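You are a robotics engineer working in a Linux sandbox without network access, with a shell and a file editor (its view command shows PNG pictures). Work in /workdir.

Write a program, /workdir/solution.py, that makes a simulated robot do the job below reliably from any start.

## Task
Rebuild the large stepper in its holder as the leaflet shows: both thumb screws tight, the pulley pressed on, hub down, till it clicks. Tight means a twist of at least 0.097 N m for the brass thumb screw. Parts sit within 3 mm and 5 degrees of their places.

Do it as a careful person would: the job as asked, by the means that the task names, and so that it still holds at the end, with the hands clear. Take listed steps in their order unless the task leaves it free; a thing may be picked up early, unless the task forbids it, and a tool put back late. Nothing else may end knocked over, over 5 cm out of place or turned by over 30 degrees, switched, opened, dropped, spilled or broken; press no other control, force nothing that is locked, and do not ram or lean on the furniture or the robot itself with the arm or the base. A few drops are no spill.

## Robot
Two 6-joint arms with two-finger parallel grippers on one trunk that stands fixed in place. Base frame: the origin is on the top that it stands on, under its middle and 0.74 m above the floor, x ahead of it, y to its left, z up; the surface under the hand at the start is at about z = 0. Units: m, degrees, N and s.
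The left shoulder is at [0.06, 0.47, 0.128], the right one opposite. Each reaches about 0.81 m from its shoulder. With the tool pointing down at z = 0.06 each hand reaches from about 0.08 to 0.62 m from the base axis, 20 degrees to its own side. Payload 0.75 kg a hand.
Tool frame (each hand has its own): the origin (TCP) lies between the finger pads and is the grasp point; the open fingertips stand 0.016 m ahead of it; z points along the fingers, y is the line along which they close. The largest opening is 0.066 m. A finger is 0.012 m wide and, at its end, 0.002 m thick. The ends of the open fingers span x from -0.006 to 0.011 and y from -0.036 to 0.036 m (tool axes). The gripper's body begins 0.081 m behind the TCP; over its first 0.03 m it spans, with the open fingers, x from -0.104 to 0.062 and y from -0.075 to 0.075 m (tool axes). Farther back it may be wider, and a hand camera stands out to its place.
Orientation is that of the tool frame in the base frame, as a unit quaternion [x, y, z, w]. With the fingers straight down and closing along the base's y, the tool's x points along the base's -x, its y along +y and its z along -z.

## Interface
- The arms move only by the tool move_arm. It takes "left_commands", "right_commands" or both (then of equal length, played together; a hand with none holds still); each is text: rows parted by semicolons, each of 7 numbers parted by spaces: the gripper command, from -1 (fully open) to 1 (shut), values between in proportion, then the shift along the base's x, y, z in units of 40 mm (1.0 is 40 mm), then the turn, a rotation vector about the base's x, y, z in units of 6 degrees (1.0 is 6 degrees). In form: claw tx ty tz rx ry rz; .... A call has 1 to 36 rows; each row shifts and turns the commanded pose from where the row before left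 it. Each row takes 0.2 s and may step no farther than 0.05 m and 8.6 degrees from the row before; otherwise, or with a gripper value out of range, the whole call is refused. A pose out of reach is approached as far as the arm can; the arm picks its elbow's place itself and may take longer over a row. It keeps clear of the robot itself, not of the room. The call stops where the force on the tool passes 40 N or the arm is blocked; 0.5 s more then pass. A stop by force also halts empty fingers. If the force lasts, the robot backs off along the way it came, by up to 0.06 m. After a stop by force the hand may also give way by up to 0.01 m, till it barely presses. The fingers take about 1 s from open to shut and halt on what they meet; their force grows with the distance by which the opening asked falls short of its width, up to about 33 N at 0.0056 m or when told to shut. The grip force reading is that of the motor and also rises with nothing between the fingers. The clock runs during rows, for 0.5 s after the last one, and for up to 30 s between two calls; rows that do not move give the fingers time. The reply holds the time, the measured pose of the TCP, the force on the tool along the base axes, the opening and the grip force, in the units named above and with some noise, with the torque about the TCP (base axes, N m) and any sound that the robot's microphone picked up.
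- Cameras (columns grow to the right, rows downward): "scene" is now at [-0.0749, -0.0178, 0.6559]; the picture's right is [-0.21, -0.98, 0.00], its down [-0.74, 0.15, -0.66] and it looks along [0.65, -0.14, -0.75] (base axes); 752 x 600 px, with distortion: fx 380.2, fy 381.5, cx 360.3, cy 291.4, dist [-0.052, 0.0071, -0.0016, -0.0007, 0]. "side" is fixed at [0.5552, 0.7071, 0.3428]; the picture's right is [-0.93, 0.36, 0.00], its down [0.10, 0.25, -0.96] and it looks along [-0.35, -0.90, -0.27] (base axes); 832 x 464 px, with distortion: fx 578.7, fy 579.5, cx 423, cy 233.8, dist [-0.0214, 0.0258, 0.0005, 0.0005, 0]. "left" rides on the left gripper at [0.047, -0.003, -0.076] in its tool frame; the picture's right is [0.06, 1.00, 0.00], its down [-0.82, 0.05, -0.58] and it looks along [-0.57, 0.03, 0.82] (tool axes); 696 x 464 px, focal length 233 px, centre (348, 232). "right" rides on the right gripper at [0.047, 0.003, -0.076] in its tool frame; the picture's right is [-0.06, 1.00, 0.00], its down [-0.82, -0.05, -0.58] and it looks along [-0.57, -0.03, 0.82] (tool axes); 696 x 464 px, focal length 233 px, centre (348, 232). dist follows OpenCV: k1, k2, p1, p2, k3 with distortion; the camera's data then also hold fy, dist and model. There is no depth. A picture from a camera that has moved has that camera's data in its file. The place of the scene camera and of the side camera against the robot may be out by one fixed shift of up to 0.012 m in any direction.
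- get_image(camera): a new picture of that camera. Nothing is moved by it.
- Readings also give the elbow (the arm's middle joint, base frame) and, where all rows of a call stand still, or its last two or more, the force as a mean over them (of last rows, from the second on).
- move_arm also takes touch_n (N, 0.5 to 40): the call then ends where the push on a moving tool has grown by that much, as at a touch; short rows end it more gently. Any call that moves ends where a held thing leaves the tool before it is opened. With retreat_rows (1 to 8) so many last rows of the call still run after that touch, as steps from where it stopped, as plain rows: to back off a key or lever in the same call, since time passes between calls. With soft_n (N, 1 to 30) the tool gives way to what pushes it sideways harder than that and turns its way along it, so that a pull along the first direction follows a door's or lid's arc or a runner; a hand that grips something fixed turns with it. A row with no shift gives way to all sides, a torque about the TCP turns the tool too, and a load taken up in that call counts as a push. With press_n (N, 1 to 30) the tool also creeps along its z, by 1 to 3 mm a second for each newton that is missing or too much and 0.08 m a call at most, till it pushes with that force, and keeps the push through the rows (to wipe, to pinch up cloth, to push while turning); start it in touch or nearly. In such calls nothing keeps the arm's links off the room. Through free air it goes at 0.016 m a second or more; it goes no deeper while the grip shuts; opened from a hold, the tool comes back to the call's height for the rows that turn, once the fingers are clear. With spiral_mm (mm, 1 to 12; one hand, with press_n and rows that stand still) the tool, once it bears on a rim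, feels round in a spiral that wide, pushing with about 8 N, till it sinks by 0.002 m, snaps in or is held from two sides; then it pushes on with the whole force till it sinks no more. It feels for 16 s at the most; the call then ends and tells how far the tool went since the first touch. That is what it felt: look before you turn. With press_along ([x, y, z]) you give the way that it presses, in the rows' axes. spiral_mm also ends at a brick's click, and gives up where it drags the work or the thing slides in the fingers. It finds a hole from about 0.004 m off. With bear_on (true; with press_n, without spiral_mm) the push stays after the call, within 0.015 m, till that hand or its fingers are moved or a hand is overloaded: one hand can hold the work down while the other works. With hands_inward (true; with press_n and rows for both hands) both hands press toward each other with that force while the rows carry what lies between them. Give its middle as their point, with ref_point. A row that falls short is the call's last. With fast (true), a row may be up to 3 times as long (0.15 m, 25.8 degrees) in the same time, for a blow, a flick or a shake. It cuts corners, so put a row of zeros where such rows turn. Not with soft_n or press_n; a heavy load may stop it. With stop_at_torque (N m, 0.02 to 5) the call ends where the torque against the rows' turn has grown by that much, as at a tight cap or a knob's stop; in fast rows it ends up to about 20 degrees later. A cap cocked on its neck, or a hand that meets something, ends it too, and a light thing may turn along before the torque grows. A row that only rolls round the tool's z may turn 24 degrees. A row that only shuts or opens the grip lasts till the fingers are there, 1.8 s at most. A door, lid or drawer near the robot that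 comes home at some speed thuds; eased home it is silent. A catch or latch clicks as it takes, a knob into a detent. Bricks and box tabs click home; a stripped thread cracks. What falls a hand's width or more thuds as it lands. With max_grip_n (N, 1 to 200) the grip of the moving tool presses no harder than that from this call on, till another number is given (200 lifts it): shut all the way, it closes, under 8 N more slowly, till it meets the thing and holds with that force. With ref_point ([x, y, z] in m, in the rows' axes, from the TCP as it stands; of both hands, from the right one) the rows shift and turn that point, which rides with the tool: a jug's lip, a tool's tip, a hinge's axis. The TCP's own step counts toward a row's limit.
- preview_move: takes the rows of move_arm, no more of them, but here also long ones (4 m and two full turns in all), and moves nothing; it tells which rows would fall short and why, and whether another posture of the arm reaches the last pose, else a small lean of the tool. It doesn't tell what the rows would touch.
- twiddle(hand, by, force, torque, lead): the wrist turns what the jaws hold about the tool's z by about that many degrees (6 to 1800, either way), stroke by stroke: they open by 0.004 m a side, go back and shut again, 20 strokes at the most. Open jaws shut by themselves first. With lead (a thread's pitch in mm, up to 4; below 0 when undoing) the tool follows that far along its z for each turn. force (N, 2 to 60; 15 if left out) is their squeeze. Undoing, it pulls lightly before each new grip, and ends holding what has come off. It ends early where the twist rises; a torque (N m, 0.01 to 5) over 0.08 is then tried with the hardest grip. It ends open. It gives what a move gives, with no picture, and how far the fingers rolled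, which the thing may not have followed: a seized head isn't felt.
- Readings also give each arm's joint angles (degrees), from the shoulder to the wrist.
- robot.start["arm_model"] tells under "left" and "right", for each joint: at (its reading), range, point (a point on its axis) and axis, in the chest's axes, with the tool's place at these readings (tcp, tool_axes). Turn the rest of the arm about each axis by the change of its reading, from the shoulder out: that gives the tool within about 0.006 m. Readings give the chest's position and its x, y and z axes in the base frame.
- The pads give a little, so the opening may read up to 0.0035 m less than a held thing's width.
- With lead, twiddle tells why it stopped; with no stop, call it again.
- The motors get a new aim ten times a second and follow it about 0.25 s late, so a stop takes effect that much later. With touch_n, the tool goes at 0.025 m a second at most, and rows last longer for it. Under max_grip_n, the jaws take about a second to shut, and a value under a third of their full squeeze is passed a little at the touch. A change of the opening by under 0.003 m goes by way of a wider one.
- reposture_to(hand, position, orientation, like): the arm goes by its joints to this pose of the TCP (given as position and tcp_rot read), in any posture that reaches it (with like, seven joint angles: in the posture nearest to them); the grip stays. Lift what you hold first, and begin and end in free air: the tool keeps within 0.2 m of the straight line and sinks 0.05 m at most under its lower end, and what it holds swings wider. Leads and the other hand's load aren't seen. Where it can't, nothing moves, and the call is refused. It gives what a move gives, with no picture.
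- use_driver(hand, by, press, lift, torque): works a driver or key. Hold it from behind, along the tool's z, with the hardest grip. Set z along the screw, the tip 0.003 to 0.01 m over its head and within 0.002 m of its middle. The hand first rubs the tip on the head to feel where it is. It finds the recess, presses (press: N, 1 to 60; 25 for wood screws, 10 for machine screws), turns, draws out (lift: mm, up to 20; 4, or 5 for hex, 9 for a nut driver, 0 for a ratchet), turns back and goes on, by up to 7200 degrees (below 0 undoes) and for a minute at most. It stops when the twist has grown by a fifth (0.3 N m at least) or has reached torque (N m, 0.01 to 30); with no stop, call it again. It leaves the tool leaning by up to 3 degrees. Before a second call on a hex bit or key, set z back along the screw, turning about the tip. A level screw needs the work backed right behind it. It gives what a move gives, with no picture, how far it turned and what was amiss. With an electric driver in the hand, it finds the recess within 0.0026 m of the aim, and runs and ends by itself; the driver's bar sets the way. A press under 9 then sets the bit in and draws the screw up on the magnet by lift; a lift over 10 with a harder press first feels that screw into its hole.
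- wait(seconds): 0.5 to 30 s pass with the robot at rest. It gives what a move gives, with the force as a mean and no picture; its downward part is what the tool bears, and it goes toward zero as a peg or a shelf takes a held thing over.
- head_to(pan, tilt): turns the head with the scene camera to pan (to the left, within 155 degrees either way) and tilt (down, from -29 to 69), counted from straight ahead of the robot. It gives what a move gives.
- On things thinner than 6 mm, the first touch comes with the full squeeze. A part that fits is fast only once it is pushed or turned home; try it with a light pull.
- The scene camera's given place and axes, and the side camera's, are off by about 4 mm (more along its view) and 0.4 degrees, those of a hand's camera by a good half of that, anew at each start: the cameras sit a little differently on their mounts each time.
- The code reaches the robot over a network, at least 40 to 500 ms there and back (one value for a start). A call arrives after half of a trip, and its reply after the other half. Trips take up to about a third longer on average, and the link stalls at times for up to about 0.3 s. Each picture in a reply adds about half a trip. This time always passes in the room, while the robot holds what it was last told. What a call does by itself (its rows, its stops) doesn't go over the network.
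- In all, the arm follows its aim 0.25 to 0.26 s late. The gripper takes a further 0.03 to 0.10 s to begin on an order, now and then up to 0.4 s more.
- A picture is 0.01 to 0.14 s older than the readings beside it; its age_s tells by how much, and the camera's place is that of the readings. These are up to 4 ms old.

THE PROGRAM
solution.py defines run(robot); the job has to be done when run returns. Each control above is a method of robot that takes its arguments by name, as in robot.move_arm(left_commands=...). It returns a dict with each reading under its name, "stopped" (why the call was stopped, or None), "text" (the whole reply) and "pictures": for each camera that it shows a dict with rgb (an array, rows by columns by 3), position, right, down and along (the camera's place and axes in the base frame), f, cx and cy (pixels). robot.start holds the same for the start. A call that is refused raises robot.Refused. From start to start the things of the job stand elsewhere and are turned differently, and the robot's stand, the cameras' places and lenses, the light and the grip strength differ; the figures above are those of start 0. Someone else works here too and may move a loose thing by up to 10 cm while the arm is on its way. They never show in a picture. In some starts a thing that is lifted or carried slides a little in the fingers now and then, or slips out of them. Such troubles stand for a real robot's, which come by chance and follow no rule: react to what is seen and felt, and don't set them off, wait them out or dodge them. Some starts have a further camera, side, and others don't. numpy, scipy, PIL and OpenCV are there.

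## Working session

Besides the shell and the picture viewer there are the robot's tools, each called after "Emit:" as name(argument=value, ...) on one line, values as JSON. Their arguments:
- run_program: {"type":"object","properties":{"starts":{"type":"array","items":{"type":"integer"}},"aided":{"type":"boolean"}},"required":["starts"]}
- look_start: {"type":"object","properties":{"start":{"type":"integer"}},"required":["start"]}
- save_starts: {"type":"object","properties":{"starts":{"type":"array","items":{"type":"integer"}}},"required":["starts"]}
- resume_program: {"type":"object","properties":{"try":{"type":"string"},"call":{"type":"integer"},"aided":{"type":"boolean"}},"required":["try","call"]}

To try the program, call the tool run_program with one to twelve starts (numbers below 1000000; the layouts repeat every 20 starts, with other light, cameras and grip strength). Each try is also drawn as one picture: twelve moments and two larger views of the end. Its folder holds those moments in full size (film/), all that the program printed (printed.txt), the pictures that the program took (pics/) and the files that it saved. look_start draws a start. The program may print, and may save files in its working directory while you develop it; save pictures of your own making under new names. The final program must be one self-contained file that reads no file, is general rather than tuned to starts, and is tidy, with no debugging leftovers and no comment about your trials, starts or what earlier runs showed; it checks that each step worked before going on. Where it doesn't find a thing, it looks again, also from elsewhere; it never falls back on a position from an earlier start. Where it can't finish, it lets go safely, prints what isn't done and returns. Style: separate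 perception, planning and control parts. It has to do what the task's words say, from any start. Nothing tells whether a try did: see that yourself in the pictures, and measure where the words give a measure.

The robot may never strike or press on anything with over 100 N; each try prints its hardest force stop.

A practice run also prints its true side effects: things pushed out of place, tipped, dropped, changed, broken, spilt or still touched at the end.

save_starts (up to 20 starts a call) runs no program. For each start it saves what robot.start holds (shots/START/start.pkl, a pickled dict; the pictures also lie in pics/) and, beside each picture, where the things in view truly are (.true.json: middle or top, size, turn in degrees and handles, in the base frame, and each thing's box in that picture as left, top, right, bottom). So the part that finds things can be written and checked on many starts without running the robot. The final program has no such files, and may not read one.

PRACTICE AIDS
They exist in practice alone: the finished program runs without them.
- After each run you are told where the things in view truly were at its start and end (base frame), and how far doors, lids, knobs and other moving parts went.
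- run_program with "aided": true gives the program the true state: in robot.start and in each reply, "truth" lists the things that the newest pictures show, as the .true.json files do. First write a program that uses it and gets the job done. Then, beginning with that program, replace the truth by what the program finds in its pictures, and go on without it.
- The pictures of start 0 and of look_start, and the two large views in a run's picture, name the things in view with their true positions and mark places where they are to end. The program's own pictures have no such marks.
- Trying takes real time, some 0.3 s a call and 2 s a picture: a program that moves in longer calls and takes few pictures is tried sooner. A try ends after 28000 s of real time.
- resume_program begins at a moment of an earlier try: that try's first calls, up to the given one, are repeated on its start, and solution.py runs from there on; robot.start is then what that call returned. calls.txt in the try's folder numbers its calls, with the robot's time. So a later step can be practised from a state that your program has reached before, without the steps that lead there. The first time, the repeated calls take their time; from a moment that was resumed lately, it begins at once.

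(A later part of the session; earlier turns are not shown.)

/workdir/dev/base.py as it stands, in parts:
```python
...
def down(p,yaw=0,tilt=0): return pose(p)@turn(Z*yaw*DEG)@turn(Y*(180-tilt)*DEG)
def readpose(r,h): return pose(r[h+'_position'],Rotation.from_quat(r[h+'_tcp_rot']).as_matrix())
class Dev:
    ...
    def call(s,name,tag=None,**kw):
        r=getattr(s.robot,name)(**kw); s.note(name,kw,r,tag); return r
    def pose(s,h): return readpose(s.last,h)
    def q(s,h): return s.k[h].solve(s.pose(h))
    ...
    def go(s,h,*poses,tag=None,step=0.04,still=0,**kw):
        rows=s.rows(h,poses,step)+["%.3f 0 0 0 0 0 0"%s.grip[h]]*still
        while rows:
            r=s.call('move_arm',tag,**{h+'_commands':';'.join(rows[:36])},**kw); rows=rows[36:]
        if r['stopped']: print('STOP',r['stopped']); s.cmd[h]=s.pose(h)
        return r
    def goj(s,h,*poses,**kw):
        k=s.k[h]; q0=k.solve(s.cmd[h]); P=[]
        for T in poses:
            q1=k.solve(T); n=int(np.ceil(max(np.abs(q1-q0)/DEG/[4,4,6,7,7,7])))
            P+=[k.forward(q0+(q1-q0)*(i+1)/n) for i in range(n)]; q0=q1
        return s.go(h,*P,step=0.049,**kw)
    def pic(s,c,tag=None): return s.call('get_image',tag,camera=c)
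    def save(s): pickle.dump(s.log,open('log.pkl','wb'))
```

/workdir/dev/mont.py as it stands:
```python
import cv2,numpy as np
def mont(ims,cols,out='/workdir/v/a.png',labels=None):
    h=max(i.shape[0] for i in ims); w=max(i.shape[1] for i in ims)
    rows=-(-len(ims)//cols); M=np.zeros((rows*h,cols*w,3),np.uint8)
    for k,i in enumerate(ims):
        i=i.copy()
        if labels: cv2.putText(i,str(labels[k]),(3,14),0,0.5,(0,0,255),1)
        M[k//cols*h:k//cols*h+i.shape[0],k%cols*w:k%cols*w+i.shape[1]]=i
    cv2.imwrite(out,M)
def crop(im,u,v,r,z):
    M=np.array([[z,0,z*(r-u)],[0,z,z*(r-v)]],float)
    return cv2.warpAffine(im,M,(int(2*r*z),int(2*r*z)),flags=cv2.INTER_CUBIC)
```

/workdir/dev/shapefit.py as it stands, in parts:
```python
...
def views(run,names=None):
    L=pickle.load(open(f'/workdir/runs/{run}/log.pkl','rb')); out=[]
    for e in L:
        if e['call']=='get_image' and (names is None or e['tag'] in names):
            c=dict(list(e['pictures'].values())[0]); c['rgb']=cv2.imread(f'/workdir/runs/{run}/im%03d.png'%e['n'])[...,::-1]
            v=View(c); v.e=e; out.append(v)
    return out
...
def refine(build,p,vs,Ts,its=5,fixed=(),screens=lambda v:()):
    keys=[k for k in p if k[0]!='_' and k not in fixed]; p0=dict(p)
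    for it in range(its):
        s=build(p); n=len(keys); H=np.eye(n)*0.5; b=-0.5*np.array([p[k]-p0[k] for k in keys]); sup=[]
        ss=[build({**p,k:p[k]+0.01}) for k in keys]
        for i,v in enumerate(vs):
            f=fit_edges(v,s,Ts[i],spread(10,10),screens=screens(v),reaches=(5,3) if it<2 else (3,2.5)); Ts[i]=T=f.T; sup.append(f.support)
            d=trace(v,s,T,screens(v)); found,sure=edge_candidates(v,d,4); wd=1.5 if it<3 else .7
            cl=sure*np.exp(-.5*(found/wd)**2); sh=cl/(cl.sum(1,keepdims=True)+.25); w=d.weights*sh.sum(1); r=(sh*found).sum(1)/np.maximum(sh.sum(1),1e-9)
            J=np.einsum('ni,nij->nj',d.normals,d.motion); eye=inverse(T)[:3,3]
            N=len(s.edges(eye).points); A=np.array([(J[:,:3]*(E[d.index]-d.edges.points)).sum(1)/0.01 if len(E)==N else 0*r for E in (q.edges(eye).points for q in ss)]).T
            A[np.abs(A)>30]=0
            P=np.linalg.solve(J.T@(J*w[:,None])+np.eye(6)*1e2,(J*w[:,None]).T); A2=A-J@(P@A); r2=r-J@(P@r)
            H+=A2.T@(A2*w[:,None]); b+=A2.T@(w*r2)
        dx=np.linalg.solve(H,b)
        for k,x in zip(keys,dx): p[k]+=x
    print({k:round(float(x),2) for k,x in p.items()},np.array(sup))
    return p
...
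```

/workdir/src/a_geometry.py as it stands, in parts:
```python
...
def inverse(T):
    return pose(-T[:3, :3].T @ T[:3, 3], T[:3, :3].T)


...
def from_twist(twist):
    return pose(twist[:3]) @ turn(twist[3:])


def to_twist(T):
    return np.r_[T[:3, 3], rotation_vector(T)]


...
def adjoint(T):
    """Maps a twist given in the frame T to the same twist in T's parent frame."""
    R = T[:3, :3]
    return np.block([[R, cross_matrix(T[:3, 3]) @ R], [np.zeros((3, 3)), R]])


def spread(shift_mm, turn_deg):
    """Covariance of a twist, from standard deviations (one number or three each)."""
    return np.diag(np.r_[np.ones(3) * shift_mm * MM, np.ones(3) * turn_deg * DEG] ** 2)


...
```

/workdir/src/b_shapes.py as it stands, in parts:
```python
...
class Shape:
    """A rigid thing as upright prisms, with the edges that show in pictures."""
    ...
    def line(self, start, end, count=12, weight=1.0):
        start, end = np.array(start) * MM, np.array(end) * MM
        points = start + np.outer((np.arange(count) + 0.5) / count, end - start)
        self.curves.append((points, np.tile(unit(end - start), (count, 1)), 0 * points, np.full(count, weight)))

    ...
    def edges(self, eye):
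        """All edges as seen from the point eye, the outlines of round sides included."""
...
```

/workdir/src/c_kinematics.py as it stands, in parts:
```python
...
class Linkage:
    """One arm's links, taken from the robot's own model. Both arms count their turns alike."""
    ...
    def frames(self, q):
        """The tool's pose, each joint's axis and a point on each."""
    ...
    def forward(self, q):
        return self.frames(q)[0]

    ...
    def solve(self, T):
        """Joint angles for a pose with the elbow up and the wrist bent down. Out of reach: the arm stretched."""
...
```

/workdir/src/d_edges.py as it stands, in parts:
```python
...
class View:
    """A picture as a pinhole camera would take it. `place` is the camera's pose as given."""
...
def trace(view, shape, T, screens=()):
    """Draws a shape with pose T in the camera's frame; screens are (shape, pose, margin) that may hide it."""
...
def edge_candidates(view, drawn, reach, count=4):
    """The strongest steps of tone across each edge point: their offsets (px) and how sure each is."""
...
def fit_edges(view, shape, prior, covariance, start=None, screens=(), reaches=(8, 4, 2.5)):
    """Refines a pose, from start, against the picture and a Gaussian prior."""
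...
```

```bash
cd /workdir/dev; cat > err2.py <<'EOF'
from base import *
from scipy.optimize import least_squares
o=pickle.load(open('err.pkl','rb'))
Ms={'left':[],'right':[]}
for s in range(20):
    st=pickle.load(open(f'../shots/{s}/start.pkl','rb'))
    for h in Ms:
        c=st['pictures'][h]; C=pose(c['position'],Rotation.from_matrix(np.array([c['right'],c['down'],c['along']]).T).as_matrix())
        Ms[h].append(to_twist(inverse(readpose(st,h))@C))
for h in Ms: a=np.array(Ms[h])/np.r_[[MM]*3,[DEG]*3]; print(h,a.mean(0),a.std(0)); Ms[h]=from_twist(np.mean(Ms[h],0))
for variant in range(5):
 print('variant',variant)
 for run,l in o.items():
  for h in Ms:
    D=[m for i,m in enumerate(l) if m['h']==h and not 17<i<65]; k=Linkage(D[0]['model'][h],np.array([0,0,.128]))
    def res(x,raw=False):
        R=[];RR=[]
        for m in D:
            A=m['cam']@inverse(Ms[h]); q=k.solve(A); dq=x[:6]*DEG
            T,ax,pt=k.frames(q)
            if variant>=1:
                g=np.array([np.cross(ax[j],T[:3,3]-T[:3,2]*.08-pt[j])[2] for j in range(6)])
                dq=dq-g*x[6:12]*DEG*[0,2,3,8,8,0]
            if variant>=3: dq=dq+x[24:30]*(q-np.array([np.sign(q[0]),.4,1.2,0,1.4,0]))*DEG
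            if variant>=4: dq=dq+x[30:36]*np.cos(q-np.array([np.sign(q[0]),.4,1.2,0,1.4,0]))*DEG
            B=k.forward(q+dq)
            B=pose(x[12:15]*MM)@B
            if variant>=2: B=B@pose(x[15:18]*MM)
            C=B@Ms[h]@from_twist(np.r_[x[18:21]*MM,x[21:24]*DEG])
            e=to_twist(inverse(m['T'])@inverse(C)@m['W'])
            cov=np.linalg.inv(m['info'])*.5+spread(.3,.1)
            R.append(np.linalg.solve(np.linalg.cholesky(cov),e)); RR.append(e/np.r_[[MM]*3,[DEG]*3])
        if raw: return np.array(RR)
        return np.r_[np.concatenate(R),x/np.r_[[4]*6,[2]*6,[20]*6,[2]*3,[.25]*3,[1]*12]]
    x=least_squares(res,np.zeros(36),loss='soft_l1').x; r=res(x,True); r=r[np.abs(r).max(1)<15]
    print(run[-2:],h[0],'rms',np.sqrt((r**2).mean(0)))
    if variant in(2,3): print('     off',x[:6],'sag',x[6:12],'base',x[12:15],'tool',x[15:18],'\n     cam',x[18:24],x[24:30])
EOF
python3 err2.py
```

```text
left [ 47.06  -2.81 -75.34 -28.07 -26.48  83.58] [0.21 0.2  0.12 0.06 0.06 0.06]
right [ 46.98   2.93 -75.22 -26.87 -28.52  90.21] [0.52 0.4  0.21 0.06 0.08 0.06]
variant 0
13 l rms [0.86 0.42 1.28 0.7  0.44 0.24]
13 r rms [0.64 1.81 1.02 2.83 0.85 0.47]
10 l rms [2.66 3.04 0.71 1.23 1.06 1.8 ]
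10 r rms [0.7  0.68 1.1  0.45 0.58 0.17]
variant 1
13 l rms [0.92 0.41 1.27 0.67 0.42 0.25]
13 r rms [0.58 1.64 0.86 2.79 0.82 0.46]
10 l rms [3.12 2.48 1.27 1.18 0.96 1.75]
10 r rms [0.67 0.65 1.07 0.47 0.55 0.16]
variant 2
13 l rms [0.96 0.41 1.27 0.68 0.42 0.26]
     off [-1.48  0.    0.09  3.54 -1.09  3.32] sag [-0.    0.07 -0.01  0.51  0.37  0.  ] base [-0.54 -0.56  3.98] tool [ 1.82 -0.72  2.82] 
     cam [-0.01 -0.03  0.01 -0.36  0.2   0.14] [0. 0. 0. 0. 0. 0.]
13 r rms [0.54 1.63 0.85 2.78 0.81 0.46]
     off [ 0.15 -0.14 -0.25 -1.36  1.08 -0.61] sag [-0.   -0.31  0.5   0.74  0.33 -0.  ] base [0.87 0.85 5.45] tool [-0.81  0.16  6.48] 
     cam [ 0.   -0.03  0.06 -0.05  0.02  0.01] [0. 0. 0. 0. 0. 0.]
10 l rms [3.12 2.49 1.32 1.18 0.94 1.75]
     off [ 1.23  0.33 -0.77 -3.39 -0.94  0.86] sag [-0.   -0.26  0.77 -1.34 -0.87 -0.  ] base [-5.46  4.64 -1.27] tool [-0.85 -2.74 -2.83] 
     cam [-0.03  0.02 -0.02 -0.15 -0.18 -0.11] [0. 0. 0. 0. 0. 0.]
10 r rms [0.69 0.66 1.07 0.46 0.54 0.15]
     off [ 0.12  0.13 -0.09  0.07 -1.19  1.12] sag [-0.   -0.29  0.39 -0.26 -0.42 -0.  ] base [-1.88 -1.38  0.05] tool [ 1.49  0.49 -3.92] 
     cam [ 0.    0.01 -0.04 -0.29  0.01  0.01] [0. 0. 0. 0. 0. 0.]
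variant 3
13 l rms [0.67 0.34 1.09 0.67 0.4  0.27]
     off [-1.38 -0.64 -0.21  3.56 -1.01  3.39] sag [ 0.    0.67  0.26 -0.23  0.84  0.  ] base [-1.27 -1.36  5.2 ] tool [ 1.54 -0.68  4.5 ] 
     cam [-0.01 -0.04  0.03 -0.33  0.21  0.14] [ 0.35  0.41  0.6  -0.71  0.55 -0.  ]
13 r rms [0.56 1.56 0.85 2.79 0.8  0.46]
     off [ 0.11 -0.46 -0.23 -1.37  1.22 -0.62] sag [-0.   -0.43  0.84  1.44  0.14  0.  ] base [1.49 2.71 2.78] tool [-0.82  0.12  5.71] 
     cam [ 0.   -0.03  0.05 -0.05  0.03  0.02] [ 0.2   0.09 -0.14  0.68 -0.04 -0.  ]
10 l rms [3.02 2.38 1.37 1.15 0.94 1.68]
     off [ 1.24 -0.32 -0.61 -3.38 -0.7   0.8 ] sag [-0.   -0.19  0.97 -1.01 -0.72  0.  ] base [-3.85  2.74 -1.91] tool [-0.84 -2.83 -0.64] 
     cam [-0.03  0.01 -0.   -0.17 -0.17 -0.1 ] [ 0.49  0.44  0.18  0.17  0.16 -0.01]
10 r rms [0.67 0.51 1.07 0.42 0.52 0.16]
     off [ 0.02 -0.74  0.14  0.07 -0.84  1.15] sag [-0.   -0.25  0.73 -0.56 -0.64  0.  ] base [-0.43  2.03 -3.47] tool [ 1.49  0.42 -3.58] 
     cam [ 0.    0.01 -0.04 -0.32  0.03  0.02] [ 0.54  0.26 -0.1  -0.28 -0.09  0.02]
variant 4
13 l rms [0.65 0.32 1.09 0.65 0.4  0.26]
13 r rms [0.44 1.53 0.89 2.81 0.78 0.43]
10 l rms [0.57 0.43 0.7  0.32 0.35 0.15]
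10 r rms [0.64 0.5  1.06 0.41 0.52 0.16]
```

```bash
cd /workdir
cat > solution.py <<'EOF'
import sys; sys.path.insert(0,'/workdir/dev')
from base import *
def run(robot):
    d=Dev(robot); H='motor holder'; h='left'; k=d.k[h]
    def show(t,r=None):
        r=d.last; print(t,'%.1f'%r['t'],(k.solve(d.pose(h))-k.solve(d.cmd[h]))/DEG,np.round((d.pose(h)[:3,3]-d.cmd[h][:3,3])*1e3,1),r[h+'_contact_force'])
    try:
        c=np.array(d.truth[H]['centre']); c[2]=0
        d.goj('right',down([0.3,-0.35,0.22],20))
        T=down(c+[0,0,.08],-30); d.goj(h,T); show('arr')
        for i in range(10): d.call('wait',seconds=.5); show('wait')
        for i in range(6): d.pic(h,H)
        for i in range(6): d.go(h,still=2); show('zero')
        q=k.solve(T); rng=np.random.default_rng(0); amp=np.array([.5,1.3,.7,.5,.5,.5])*DEG
        for i in range(10):
            q1=q+rng.normal(0,.5,6)*DEG
            d.go(h,*[k.forward(q1+amp*a) for a in (2,2,-1.6,-1.6,1.25,1.25,-1,-1,.8,.8,-.6,-.6,.4,.4,0)]); show('dith')
        d.grip[h]=1; d.go(h,down(c+[0,0,.045],-30),still=5); show('low'); d.pic(h,H)
        r=d.go(h,down(c+[0,0,.015],-30),step=.002,touch_n=3); print(r['text'][:300]); show('touch'); d.pic(h,H)
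        for i in range(8):
            d.go(h,pose([0,0,-.004])@d.cmd[h],still=2); show('press'); 
            if i%2: d.pic(h,H)
        d.go(h,down(c+[0,0,.04],-30),still=2); show('up'); d.pic(h,H)
        r=d.go(h,still=15,press_n=5); print(r['text'][:300],r['text'][-300:]); show('press_n'); d.pic(h,H)
        r=d.go(h,still=1); show('after')
        d.go(h,pose([0,0,.03])@d.cmd[h],still=2); show('up'); d.pic(h,H)
        for g in (.75,.5,0,-.5,-1): d.grip[h]=g; r=d.go(h,still=1); print(g,r['left_opening'],r['left_grasp_force'],r['t']); d.pic(h,'fingers')
    finally: d.save()
EOF
```

```text
(no output)
```

Emit:
run_program(starts=[9], aided=true)

```text
start 9: the program ran to its end; ended at 111 s after 67 calls; force stops 0; side effects: none; picture: runs/005_start9/film.png
truly, at the start (base frame, m): motor holder middle [0.36, 0.046, 0.009], turned 23.0 degrees; rear end cap middle [0.4, 0.325, 0.018], turned -174.0 degrees; wound stator middle [0.209, 0.09, 0.02], turned -95.0 degrees; toothed rotor middle [0.236, -0.153, 0.043], turned -173.0 degrees; front end cap middle [0.463, -0.304, 0.01], turned -126.0 degrees; brass thumb screw middle [0.42, -0.182, 0.049], turned -90.0 degrees; brass thumb screw middle [0.36, -0.182, 0.049], turned -90.0 degrees; blue belt pulley middle [0.275, 0.175, 0.018], turned -177.0 degrees; large stepper parts board middle [0.355, -0.13, 0.022], turned -90.0 degrees; large stepper leaflet middle [0.579, 0.071, 0.133], turned -91.0 degrees; large stepper parts board middle [0.341, 0.256, 0.005], turned -82.0 degrees
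truly, at the end (base frame, m): motor holder middle [0.36, 0.046, 0.009], turned 23.0 degrees; rear end cap middle [0.4, 0.325, 0.018], turned -174.0 degrees; wound stator middle [0.209, 0.09, 0.02], turned -95.0 degrees; toothed rotor middle [0.236, -0.153, 0.043], turned -173.0 degrees; front end cap middle [0.463, -0.304, 0.01], turned -126.0 degrees; brass thumb screw middle [0.42, -0.182, 0.049], turned -90.0 degrees; brass thumb screw middle [0.36, -0.182, 0.049], turned -90.0 degrees; blue belt pulley middle [0.275, 0.175, 0.018], turned -177.0 degrees; large stepper parts board middle [0.355, -0.13, 0.022], turned -90.0 degrees; large stepper parts board middle [0.341, 0.256, 0.005], turned -82.0 degrees; large stepper leaflet middle [0.579, 0.071, 0.133], turned -91.0 degrees
 4.4, -0.6]
dith 67.3 [ 0.57 -0.57  1.95 -0.69 -0.43  0.85] [-1.8  7.1 -4.6] [-0.6, 2.0, -0.9]
dith 71.6 [ 0.39 -0.34  1.07 -0.83 -0.34  0.55] [-1.3  3.1 -2.4] [1.3, -0.7, 0.2]
low 73.7 [ 0.03 -1.54  1.55 -0.49 -0.7   0.19] [-2.9  1.7  6.1] [0.0, 1.3, 3.1]
STOP stopped in row 14 (left hand): the force on the tool changed by as much as was asked; the commanded pose now lies on the row's line, as far along as the tool got
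t: 77.9
left_position: [0.3579, 0.0472, 0.028]
left_tcp_rot: [0.259, 0.966, -0.007, 0.001]
left_contact_force: [1.1, -0.7, -1.0]
left_wrist_torque: [-0.02, -0.1, 0.03]
left_opening: 0.0
left_grasp_force: 21.5
left_joint angles: [54.7, 38.2, 0.0, 71.2, 0.5, 70.2, 24.4]
left_elbow: [0.194, 0.2811, 0.3
touch 77.9 [0. 0. 0. 0. 0. 0.] [0. 0. 0.] [1.1, -0.7, -1.0]
press 80.0 [-0.04 -0.2  -0.45  0.04  0.97 -0.06] [-0.6  0.4  4. ] [2.2, -5.1, 4.9]
press 81.4 [-0.03 -0.58 -0.55  0.02  1.29 -0.05] [-0.5  0.3  7.9] [1.4, -3.5, 8.3]
press 83.5 [-0.06 -0.94 -0.7   0.1   1.71 -0.11] [-0.5  0.3 11.9] [-0.1, -1.1, 12.8]
press 84.9 [-0.06 -1.25 -0.94  0.1   2.26 -0.12] [-0.5  0.3 15.8] [-3.3, 2.9, 15.9]
press 87.0 [-0.02 -1.73 -0.87 -0.01  2.44 -0.04] [-0.5  0.3 19.8] [-2.8, 3.8, 18.6]
press 88.5 [-0.04 -2.25 -0.74  0.06  2.57 -0.08] [-0.5  0.4 23.8] [-4.2, 4.7, 22.2]
press 90.4 [-0.   -2.63 -0.85 -0.04  3.   -0.02] [-0.5  0.4 27.8] [-5.7, 7.9, 28.2]
press 91.9 [ 0.02 -3.21 -0.61 -0.07  3.01  0.01] [-0.5  0.5 31.8] [-5.8, 8.0, 31.9]
up 94.1 [ 0.08 -0.15  0.76 -0.22  0.55  0.42] [-3.2  4.5 -2.4] [-3.8, 6.6, -1.2]
t: 98.5
left_position: [0.3602, 0.046, 0.0278]
left_tcp_rot: [0.261, 0.965, -0.003, 0.0]
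left_contact_force: [2.1, -2.3, 5.8]
left_mean force: [0.72, -0.61, 5.25]
left_wrist_torque: [0.02, 0.05, -0.07]
left_opening: 0.0
left_grasp_force: 20.8
left_joint angles: [54.6, 38.9, 0.0, 69.8, 0.2, 71.1, 24. right_joint angles: [26.0, -17.5, 0.0, 109.2, 0.5, 88.1, 5.8]
right_elbow: [0.0301, -0.485, 0.432]
left joints allow a turn about the tool's z of: [200.0, -150.0]
chest position: [0.0001, -0.0, 0.1278]
chest axes: [[1.0, 0.0, 0.0001], [0.0, 1.0, 0.0], [-0.0001, 0.0, 1.0]]
head pan, tilt: [5.2, 61.7]
press_n 98.5 [ 0.12  0.69  1.2  -0.28 -2.1   0.48] [  0.2   0.  -12.2] [2.1, -2.3, 5.8]
after 100.1 [ 0.09  0.74  1.1  -0.19 -1.99  0.42] [  0.2   0.  -12.2] [0.2, -1.4, 6.3]
up 101.5 [ 0.06  1.94  2.98 -0.11 -2.63  0.25] [ -4.3   6.4 -32.5] [-0.5, 0.7, -3.5]
0.75 0.0081 0.1 103.3
0.5 0.016 0.1 105.1
0 0.033 0.1 107.1
-0.5 0.049 0.1 108.9
-1 0.0661 0.2 110.7
```

```bash
cd /workdir; grep -v -E '^(right|chest|head|left_[ejtwog])' runs/005_start9/printed.txt | cut -c1-200 | head -60
```

```text
arr 4.3 [ 0.39 -1.09  0.58 -0.79  0.02  0.19] [-0.4  1.9  6.9] [0.7, -1.5, 2.0]
wait 5.7 [ 0.38 -0.94  0.56 -0.87 -0.02  0.08] [-0.6  1.6  5.7] [-0.3, 0.5, 1.7]
wait 7.0 [ 0.37 -0.96  0.65 -0.87 -0.09  0.19] [-0.7  1.7  5.4] [-0.3, 0.4, 2.5]
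wait 8.4 [ 0.4  -0.82  0.51 -0.85  0.06  0.21] [-0.5  1.9  4.8] [-1.0, 0.2, 0.7]
wait 9.7 [ 0.39 -0.82  0.57 -0.85  0.    0.2 ] [-0.6  1.9  4.5] [0.1, 1.0, 1.0]
wait 11.2 [ 0.39 -0.84  0.65 -0.85 -0.05  0.2 ] [-0.7  2.   4.3] [-0.2, 1.0, 1.5]
wait 12.5 [ 0.32 -0.8   0.62 -0.76 -0.    0.12] [-1.   1.9  4. ] [-0.6, 1.1, 2.1]
wait 13.8 [ 0.32 -0.82  0.7  -0.76 -0.06  0.12] [-1.1  2.   3.8] [0.5, 0.7, 1.4]
wait 15.2 [ 0.31 -0.82  0.75 -0.76 -0.1   0.11] [-1.2  2.   3.6] [0.0, 1.3, 1.8]
wait 16.6 [ 0.31 -0.86  0.79 -0.76 -0.11  0.1 ] [-1.3  2.1  3.7] [-1.0, 1.9, 1.5]
wait 17.9 [ 0.33 -0.78  0.7  -0.84  0.    0.15] [-1.3  2.1  3.5] [0.1, 1.0, 1.9]
zero 22.3 [ 0.31 -0.81  0.88 -0.84 -0.16  0.13] [-1.6  2.2  2.8] [-0.7, 1.3, 1.7]
zero 23.6 [ 0.31 -0.8   0.89 -0.84 -0.17  0.13] [-1.6  2.2  2.7] [-0.4, 1.2, 1.6]
zero 24.8 [ 0.33 -0.74  0.81 -0.91 -0.06  0.16] [-1.7  2.2  2.6] [-0.8, 1.5, 0.4]
zero 26.0 [ 0.34 -0.75  0.86 -0.91 -0.1   0.17] [-1.7  2.3  2.4] [-0.5, 1.9, 0.6]
zero 27.3 [ 0.34 -0.75  0.87 -0.91 -0.12  0.17] [-1.7  2.3  2.3] [-1.6, 0.7, 1.9]
zero 28.6 [ 0.34 -0.68  0.76 -0.91 -0.07  0.31] [-1.5  2.1  2.3] [-0.8, 0.9, 1.2]
dith 32.8 [ 0.11 -0.51  1.68 -0.84 -0.75  0.54] [-4.2  2.6 -4. ] [-0.7, 1.6, -1.0]
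dith 37.0 [ 0.23 -1.02  2.01 -0.58 -0.43  0.29] [-3.8  5.5 -1. ] [-4.9, 6.8, -1.0]
dith 41.3 [ 0.12 -0.24  1.21 -0.6  -0.62  0.26] [-2.5  1.9 -4. ] [-0.3, 0.4, 0.5]
dith 45.8 [ 0.38 -0.2   1.4  -0.89 -0.16  0.72] [-3.   4.8 -5.3] [-1.0, 1.8, -1.5]
dith 50.0 [ 0.4  -0.15  0.94 -0.83  0.05  0.65] [-1.9  3.9 -3.5] [-4.4, 6.4, -2.0]
dith 54.3 [ 0.59 -0.13  0.83 -0.64 -0.18  0.83] [ 0.8  4.3 -3.1] [1.8, -1.4, 0.0]
dith 58.6 [ 0.27 -0.65  1.97 -0.51 -0.4   0.47] [-3.5  6.2 -4.3] [-1.9, 4.2, -2.4]
dith 63.1 [ 0.21 -0.52  1.7  -0.68 -0.3   0.23] [-4.   4.8 -3.9] [-3.0, 4.4, -0.6]
dith 67.3 [ 0.57 -0.57  1.95 -0.69 -0.43  0.85] [-1.8  7.1 -4.6] [-0.6, 2.0, -0.9]
dith 71.6 [ 0.39 -0.34  1.07 -0.83 -0.34  0.55] [-1.3  3.1 -2.4] [1.3, -0.7, 0.2]
low 73.7 [ 0.03 -1.54  1.55 -0.49 -0.7   0.19] [-2.9  1.7  6.1] [0.0, 1.3, 3.1]
STOP stopped in row 14 (left hand): the force on the tool changed by as much as was asked; the commanded pose now lies on the row's line, as far along as the tool got
t: 77.9
left_position: [0.3579, 0.0472, 0.028]
left_contact_force: [1.1, -0.7, -1.0]
touch 77.9 [0. 0. 0. 0. 0. 0.] [0. 0. 0.] [1.1, -0.7, -1.0]
press 80.0 [-0.04 -0.2  -0.45  0.04  0.97 -0.06] [-0.6  0.4  4. ] [2.2, -5.1, 4.9]
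press 81.4 [-0.03 -0.58 -0.55  0.02  1.29 -0.05] [-0.5  0.3  7.9] [1.4, -3.5, 8.3]
press 83.5 [-0.06 -0.94 -0.7   0.1   1.71 -0.11] [-0.5  0.3 11.9] [-0.1, -1.1, 12.8]
press 84.9 [-0.06 -1.25 -0.94  0.1   2.26 -0.12] [-0.5  0.3 15.8] [-3.3, 2.9, 15.9]
press 87.0 [-0.02 -1.73 -0.87 -0.01  2.44 -0.04] [-0.5  0.3 19.8] [-2.8, 3.8, 18.6]
press 88.5 [-0.04 -2.25 -0.74  0.06  2.57 -0.08] [-0.5  0.4 23.8] [-4.2, 4.7, 22.2]
press 90.4 [-0.   -2.63 -0.85 -0.04  3.   -0.02] [-0.5  0.4 27.8] [-5.7, 7.9, 28.2]
press 91.9 [ 0.02 -3.21 -0.61 -0.07  3.01  0.01] [-0.5  0.5 31.8] [-5.8, 8.0, 31.9]
up 94.1 [ 0.08 -0.15  0.76 -0.22  0.55  0.42] [-3.2  4.5 -2.4] [-3.8, 6.6, -1.2]
t: 98.5
left_position: [0.3602, 0.046, 0.0278]
left_contact_force: [2.1, -2.3, 5.8]
left_mean force: [0.72, -0.61, 5.25]
left joints allow a turn about the tool's z of: [200.0, -150.0]
press_n 98.5 [ 0.12  0.69  1.2  -0.28 -2.1   0.48] [  0.2   0.  -12.2] [2.1, -2.3, 5.8]
after 100.1 [ 0.09  0.74  1.1  -0.19 -1.99  0.42] [  0.2   0.  -12.2] [0.2, -1.4, 6.3]
up 101.5 [ 0.06  1.94  2.98 -0.11 -2.63  0.25] [ -4.3   6.4 -32.5] [-0.5, 0.7, -3.5]
0.75 0.0081 0.1 103.3
0.5 0.016 0.1 105.1
0 0.033 0.1 107.1
-0.5 0.049 0.1 108.9
-1 0.0661 0.2 110.7
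```

```bash
cd /workdir
python3 -c "
import sys; sys.path.insert(0,'dev')
from base import *; from mont import *
L=pickle.load(open('runs/005_start9/log.pkl','rb'))
ns=[e['n'] for e in L if e['tag']=='fingers']; print(ns)
ims=[]
for n in (ns[1],ns[4]):
    im=cv2.imread('runs/005_start9/im%03d.png'%n); im=(255*(im/255.)**0.45).astype(np.uint8)[140:]
    im=cv2.resize(im,None,fx=2,fy=2,interpolation=cv2.INTER_CUBIC)
    for u in range(0,696,50): cv2.putText(im,str(u),(2*u,12),0,.4,(0,0,255)); cv2.line(im,(2*u,0),(2*u,6),(0,0,255))
    for v in range(150,464,50): cv2.putText(im,str(v),(8,2*(v-140)),0,.4,(0,0,255)); cv2.line(im,(0,2*(v-140)),(6,2*(v-140)),(0,0,255))
    ims.append(im)
mont(ims,1)
"
```

```text
[59, 61, 63, 65, 67]
```

View /workdir/v/a.png

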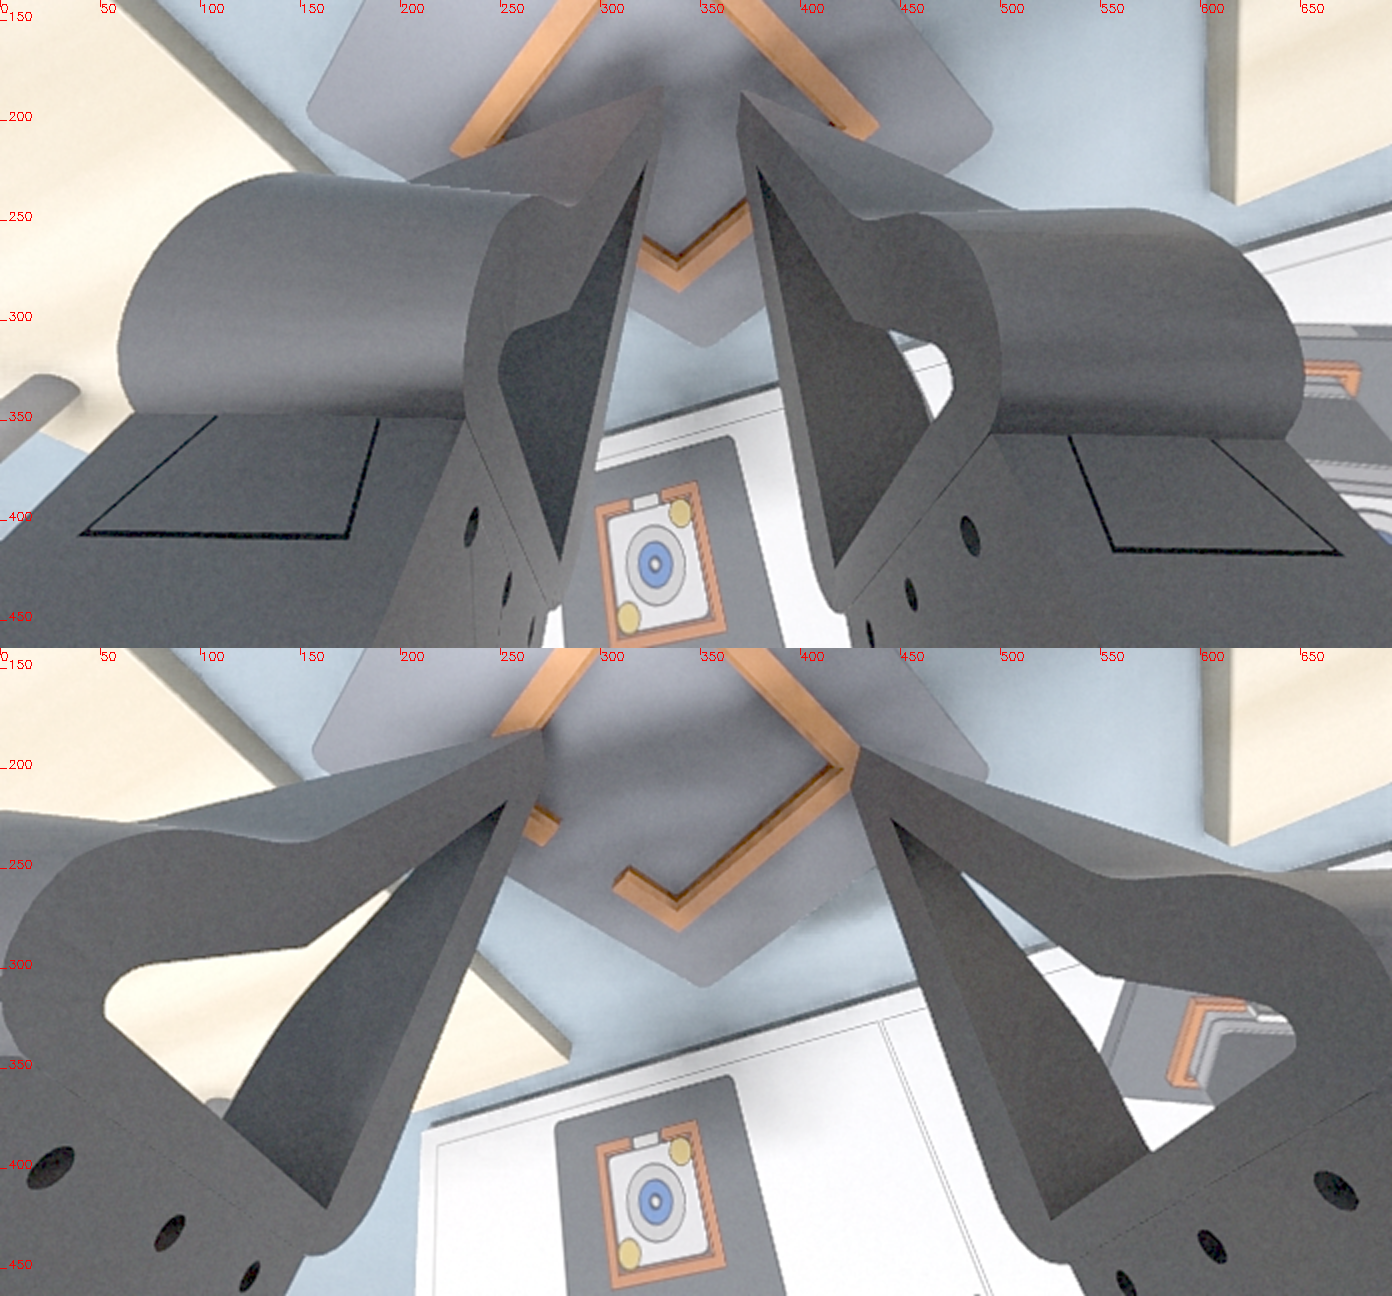

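```bash
cd /workdir/dev; cat > fing.py <<'EOF'
from shapefit import *
exec(open('/workdir/src/c_kinematics.py').read())
def readpose(r,h): return pose(r[h+'_position'],Rotation.from_quat(r[h+'_tcp_rot']).as_matrix())
L=pickle.load(open('../runs/005_start9/log.pkl','rb'))
vs=views('005_start9')
for v in vs[:6]: print(to_twist(inverse(readpose(L[vs[0].e['n']-1],'left'))@v.place)/np.r_[[MM]*3,[DEG]*3])
M=inverse(readpose(L[vs[0].e['n']-1],'left'))@vs[0].place; v=vs[0]
def hit(uv,y):
    d=M[:3,:3]@v.ray(uv); return (M[:3,3]+d*(y*MM-M[1,3])/d[1])/MM
def tri(a,b,sg):
    d1=M[:3,:3]@v.ray(a); d2=M[:3,:3]@v.ray(b); t=np.linalg.lstsq(np.c_[d1,-d2],np.array([0,-sg*25.,0]),rcond=None)[0]; p=M[:3,3]/MM+t[0]*d1; p[1]-=sg*8; return p
for n,a,b,sg in (('A',(331,184),(270,180),-1),('B',(331,205),(273,201),-1),('D',(287,243),(155,237),-1),('A',(370,184),(430,189),1),('B',(368,207),(426,210),1),('D',(431,249),(553,254),1)):
    print(n,tri(a,b,sg),hit(b,sg*33))
for uv,sg in (((188,420),-1),((505,425),1),((90,231),-1),((0,320),-1),((40,250),-1)): print(uv,hit(uv,sg*33))
for sg,a,b,c,d in ((-1,(328,184),(205,231),(266,180),(68,228)),(1,(373,184),(510,244),(434,189),(615,248))):
    n1=M[:3,:3]@np.cross(v.ray(a),v.ray(b)); n2=M[:3,:3]@np.cross(v.ray(c),v.ray(d)); e=np.cross(n1,n2); print('outer dir',e/e[2])
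EOF
python3 fing.py
```

```text
[ 46.98  -2.61 -75.25 -27.95 -26.44  83.73]
[ 46.98  -2.6  -75.15 -27.95 -26.43  83.74]
[ 46.98  -2.6  -75.05 -27.95 -26.42  83.74]
[ 47.06  -2.65 -75.05 -27.94 -26.41  83.75]
[ 47.06  -2.65 -74.95 -27.94 -26.41  83.75]
[ 47.06  -2.65 -74.85 -27.93 -26.4   83.75]
A [ 7.37  0.79 15.08] [  6.56 -33.    17.62]
B [-2.1   1.   14.43] [ -3.38 -33.    17.7 ]
D [ 18.52  -4.75 -39.42] [ 22.35 -33.   -44.27]
A [ 8.7   0.78 14.18] [ 8.87 33.   12.05]
B [-0.87  0.85 12.1 ] [ 0.24 33.   10.07]
D [ 18.54   7.64 -39.25] [ 23.64  33.   -45.54]
(188, 420) [-16.34 -33.   -57.57]
(505, 425) [-10.84  33.   -58.83]
(90, 231) [ 28.93 -33.   -51.95]
(0, 320) [ 26.46 -33.   -62.54]
(40, 250) [ 30.01 -33.   -56.89]
outer dir [-0.18  0.48  1.  ]
outer dir [-0.21 -0.42  1.  ]
```

```bash
cd /workdir/dev; cat > fing2.py <<'EOF'
from shapefit import *
def readpose(r,h): return pose(r[h+'_position'],Rotation.from_quat(r[h+'_tcp_rot']).as_matrix())
def fingers(p,op=66.):
    s=Shape(); s.blocks=[]
    for sg in(1,-1):
        y=sg*op/2
        s.line((p['xa'],y,p['zt']),(p['xb'],y,p['zt']),8,2)
        s.line((p['xb']-p['sb']*3,y,p['zt']-3),(p['xb']-p['sb']*55,y,p['zt']-55),30)
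        s.line((p['xa']+0.2*2,y+sg*(p['t']+p['so']*2),p['zt']-2),(p['xa']+0.2*35,y+sg*(p['t']+p['so']*35),p['zt']-35),24)
    return s
p=dict(xa=7.5,xb=-2.5,zt=15,sb=.15,t=1.5,so=.45)
vs=[];Ts=[];T0=[]
for s in range(20):
    st=pickle.load(open(f'../shots/{s}/start.pkl','rb'))
    for h in('left','right'):
        v=View(st['pictures'][h]); vs.append(v); T0.append(inverse(v.place)@readpose(st,h))
Ts=list(T0)
M=inverse(T0[0])
def cov(T):
    A=adjoint(inverse(T)); return A@spread(2,.25)@A.T
keys=list(p)
for it in range(8):
    s=fingers(p); n=len(keys); H=np.eye(n)*.01; b=np.zeros(n); sup=[]; ss=[fingers({**p,k:p[k]+0.001}) for k in keys]; E=[]
    for i,v in enumerate(vs):
        C=cov(T0[i]); f=fit_edges(v,s,T0[i],C,Ts[i],reaches=(12,8,4,2.5)); Ts[i]=T=f.T; sup.append(f.support); E.append(to_twist(T0[i]@inverse(T))/np.r_[[MM]*3,[DEG]*3])
        d=trace(v,s,T); found,sure=edge_candidates(v,d,6); wd=2.5 if it<3 else .8
        cl=sure*np.exp(-.5*(found/wd)**2); sh=cl/(cl.sum(1,keepdims=True)+.25); w=d.weights*sh.sum(1); r=(sh*found).sum(1)/np.maximum(sh.sum(1),1e-9)
        J=np.einsum('ni,nij->nj',d.normals,d.motion); eye=inverse(T)[:3,3]
        A=np.array([(J[:,:3]*(q.edges(eye).points[d.index]-d.edges.points)).sum(1)/0.001 for q in ss]).T
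        r=r+J@to_twist(inverse(T0[i])@T)
        Si=np.linalg.inv(np.diag(.64/np.maximum(w,1e-6))+J@C@J.T); H+=A.T@Si@A; b+=A.T@Si@r
    for k,x in zip(keys,np.linalg.solve(H,b)): p[k]+=x
print(p,np.array(sup)); E=np.array(E); print(E.mean(0),E.std(0),np.abs(E).max(0)); print(np.sqrt(np.diag(f.covariance))/np.r_[[MM]*3,[DEG]*3])
L=pickle.load(open('../runs/005_start9/log.pkl','rb'))
for v in views('005_start9',['fingers']):
    op=L[v.e['n']-1]['left_opening']*1e3; T=T0[18]; f=fit_edges(v,fingers(p,op),T,cov(T),reaches=(12,8,4,2.5)); print(op,'%.2f'%f.support,to_twist(T@inverse(f.T))/np.r_[[MM]*3,[DEG]*3])
print(E[18])
EOF
python3 fing2.py
```

```text
{'xa': np.float64(9.925131873241021), 'xb': np.float64(-1.9298755427551624), 'zt': np.float64(17.028822556860753), 'sb': np.float64(0.16643845720969153), 't': np.float64(-5.811418583231388), 'so': np.float64(0.45106087517246146)} [0.9  0.9  0.93 0.93 0.91 0.93 0.92 0.94 0.89 0.88 0.92 0.92 0.92 0.9  0.93 0.9  0.86 0.91 0.91 0.92 0.91 0.91 0.91 0.93 0.88 0.93 0.88 0.9  0.93 0.92 0.91 0.91 0.91 0.88 0.86 0.93 0.85 0.9  0.91
 0.91]
[-0.32  0.02  0.03  0.01 -0.02  0.05] [1.09 1.39 2.6  0.13 0.21 0.19] [2.73 3.77 5.92 0.27 0.61 0.59]
[0.06 0.05 0.14 0.11 0.15 0.1 ]
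8.1 0.48 [-0.7   0.24  1.13  0.07 -0.25 -0.25]
16.0 0.49 [-0.98 -0.2   2.46  0.1  -0.09 -0.22]
33.0 0.54 [-0.92 -0.78  2.66 -0.   -0.11 -0.23]
49.0 0.64 [-1.79 -1.35  4.09  0.12  0.48  0.11]
66.10000000000001 0.83 [-0.75 -1.14  2.01  0.06 -0.22 -0.01]
[-0.83 -1.27  2.36  0.08 -0.17 -0.03]
```

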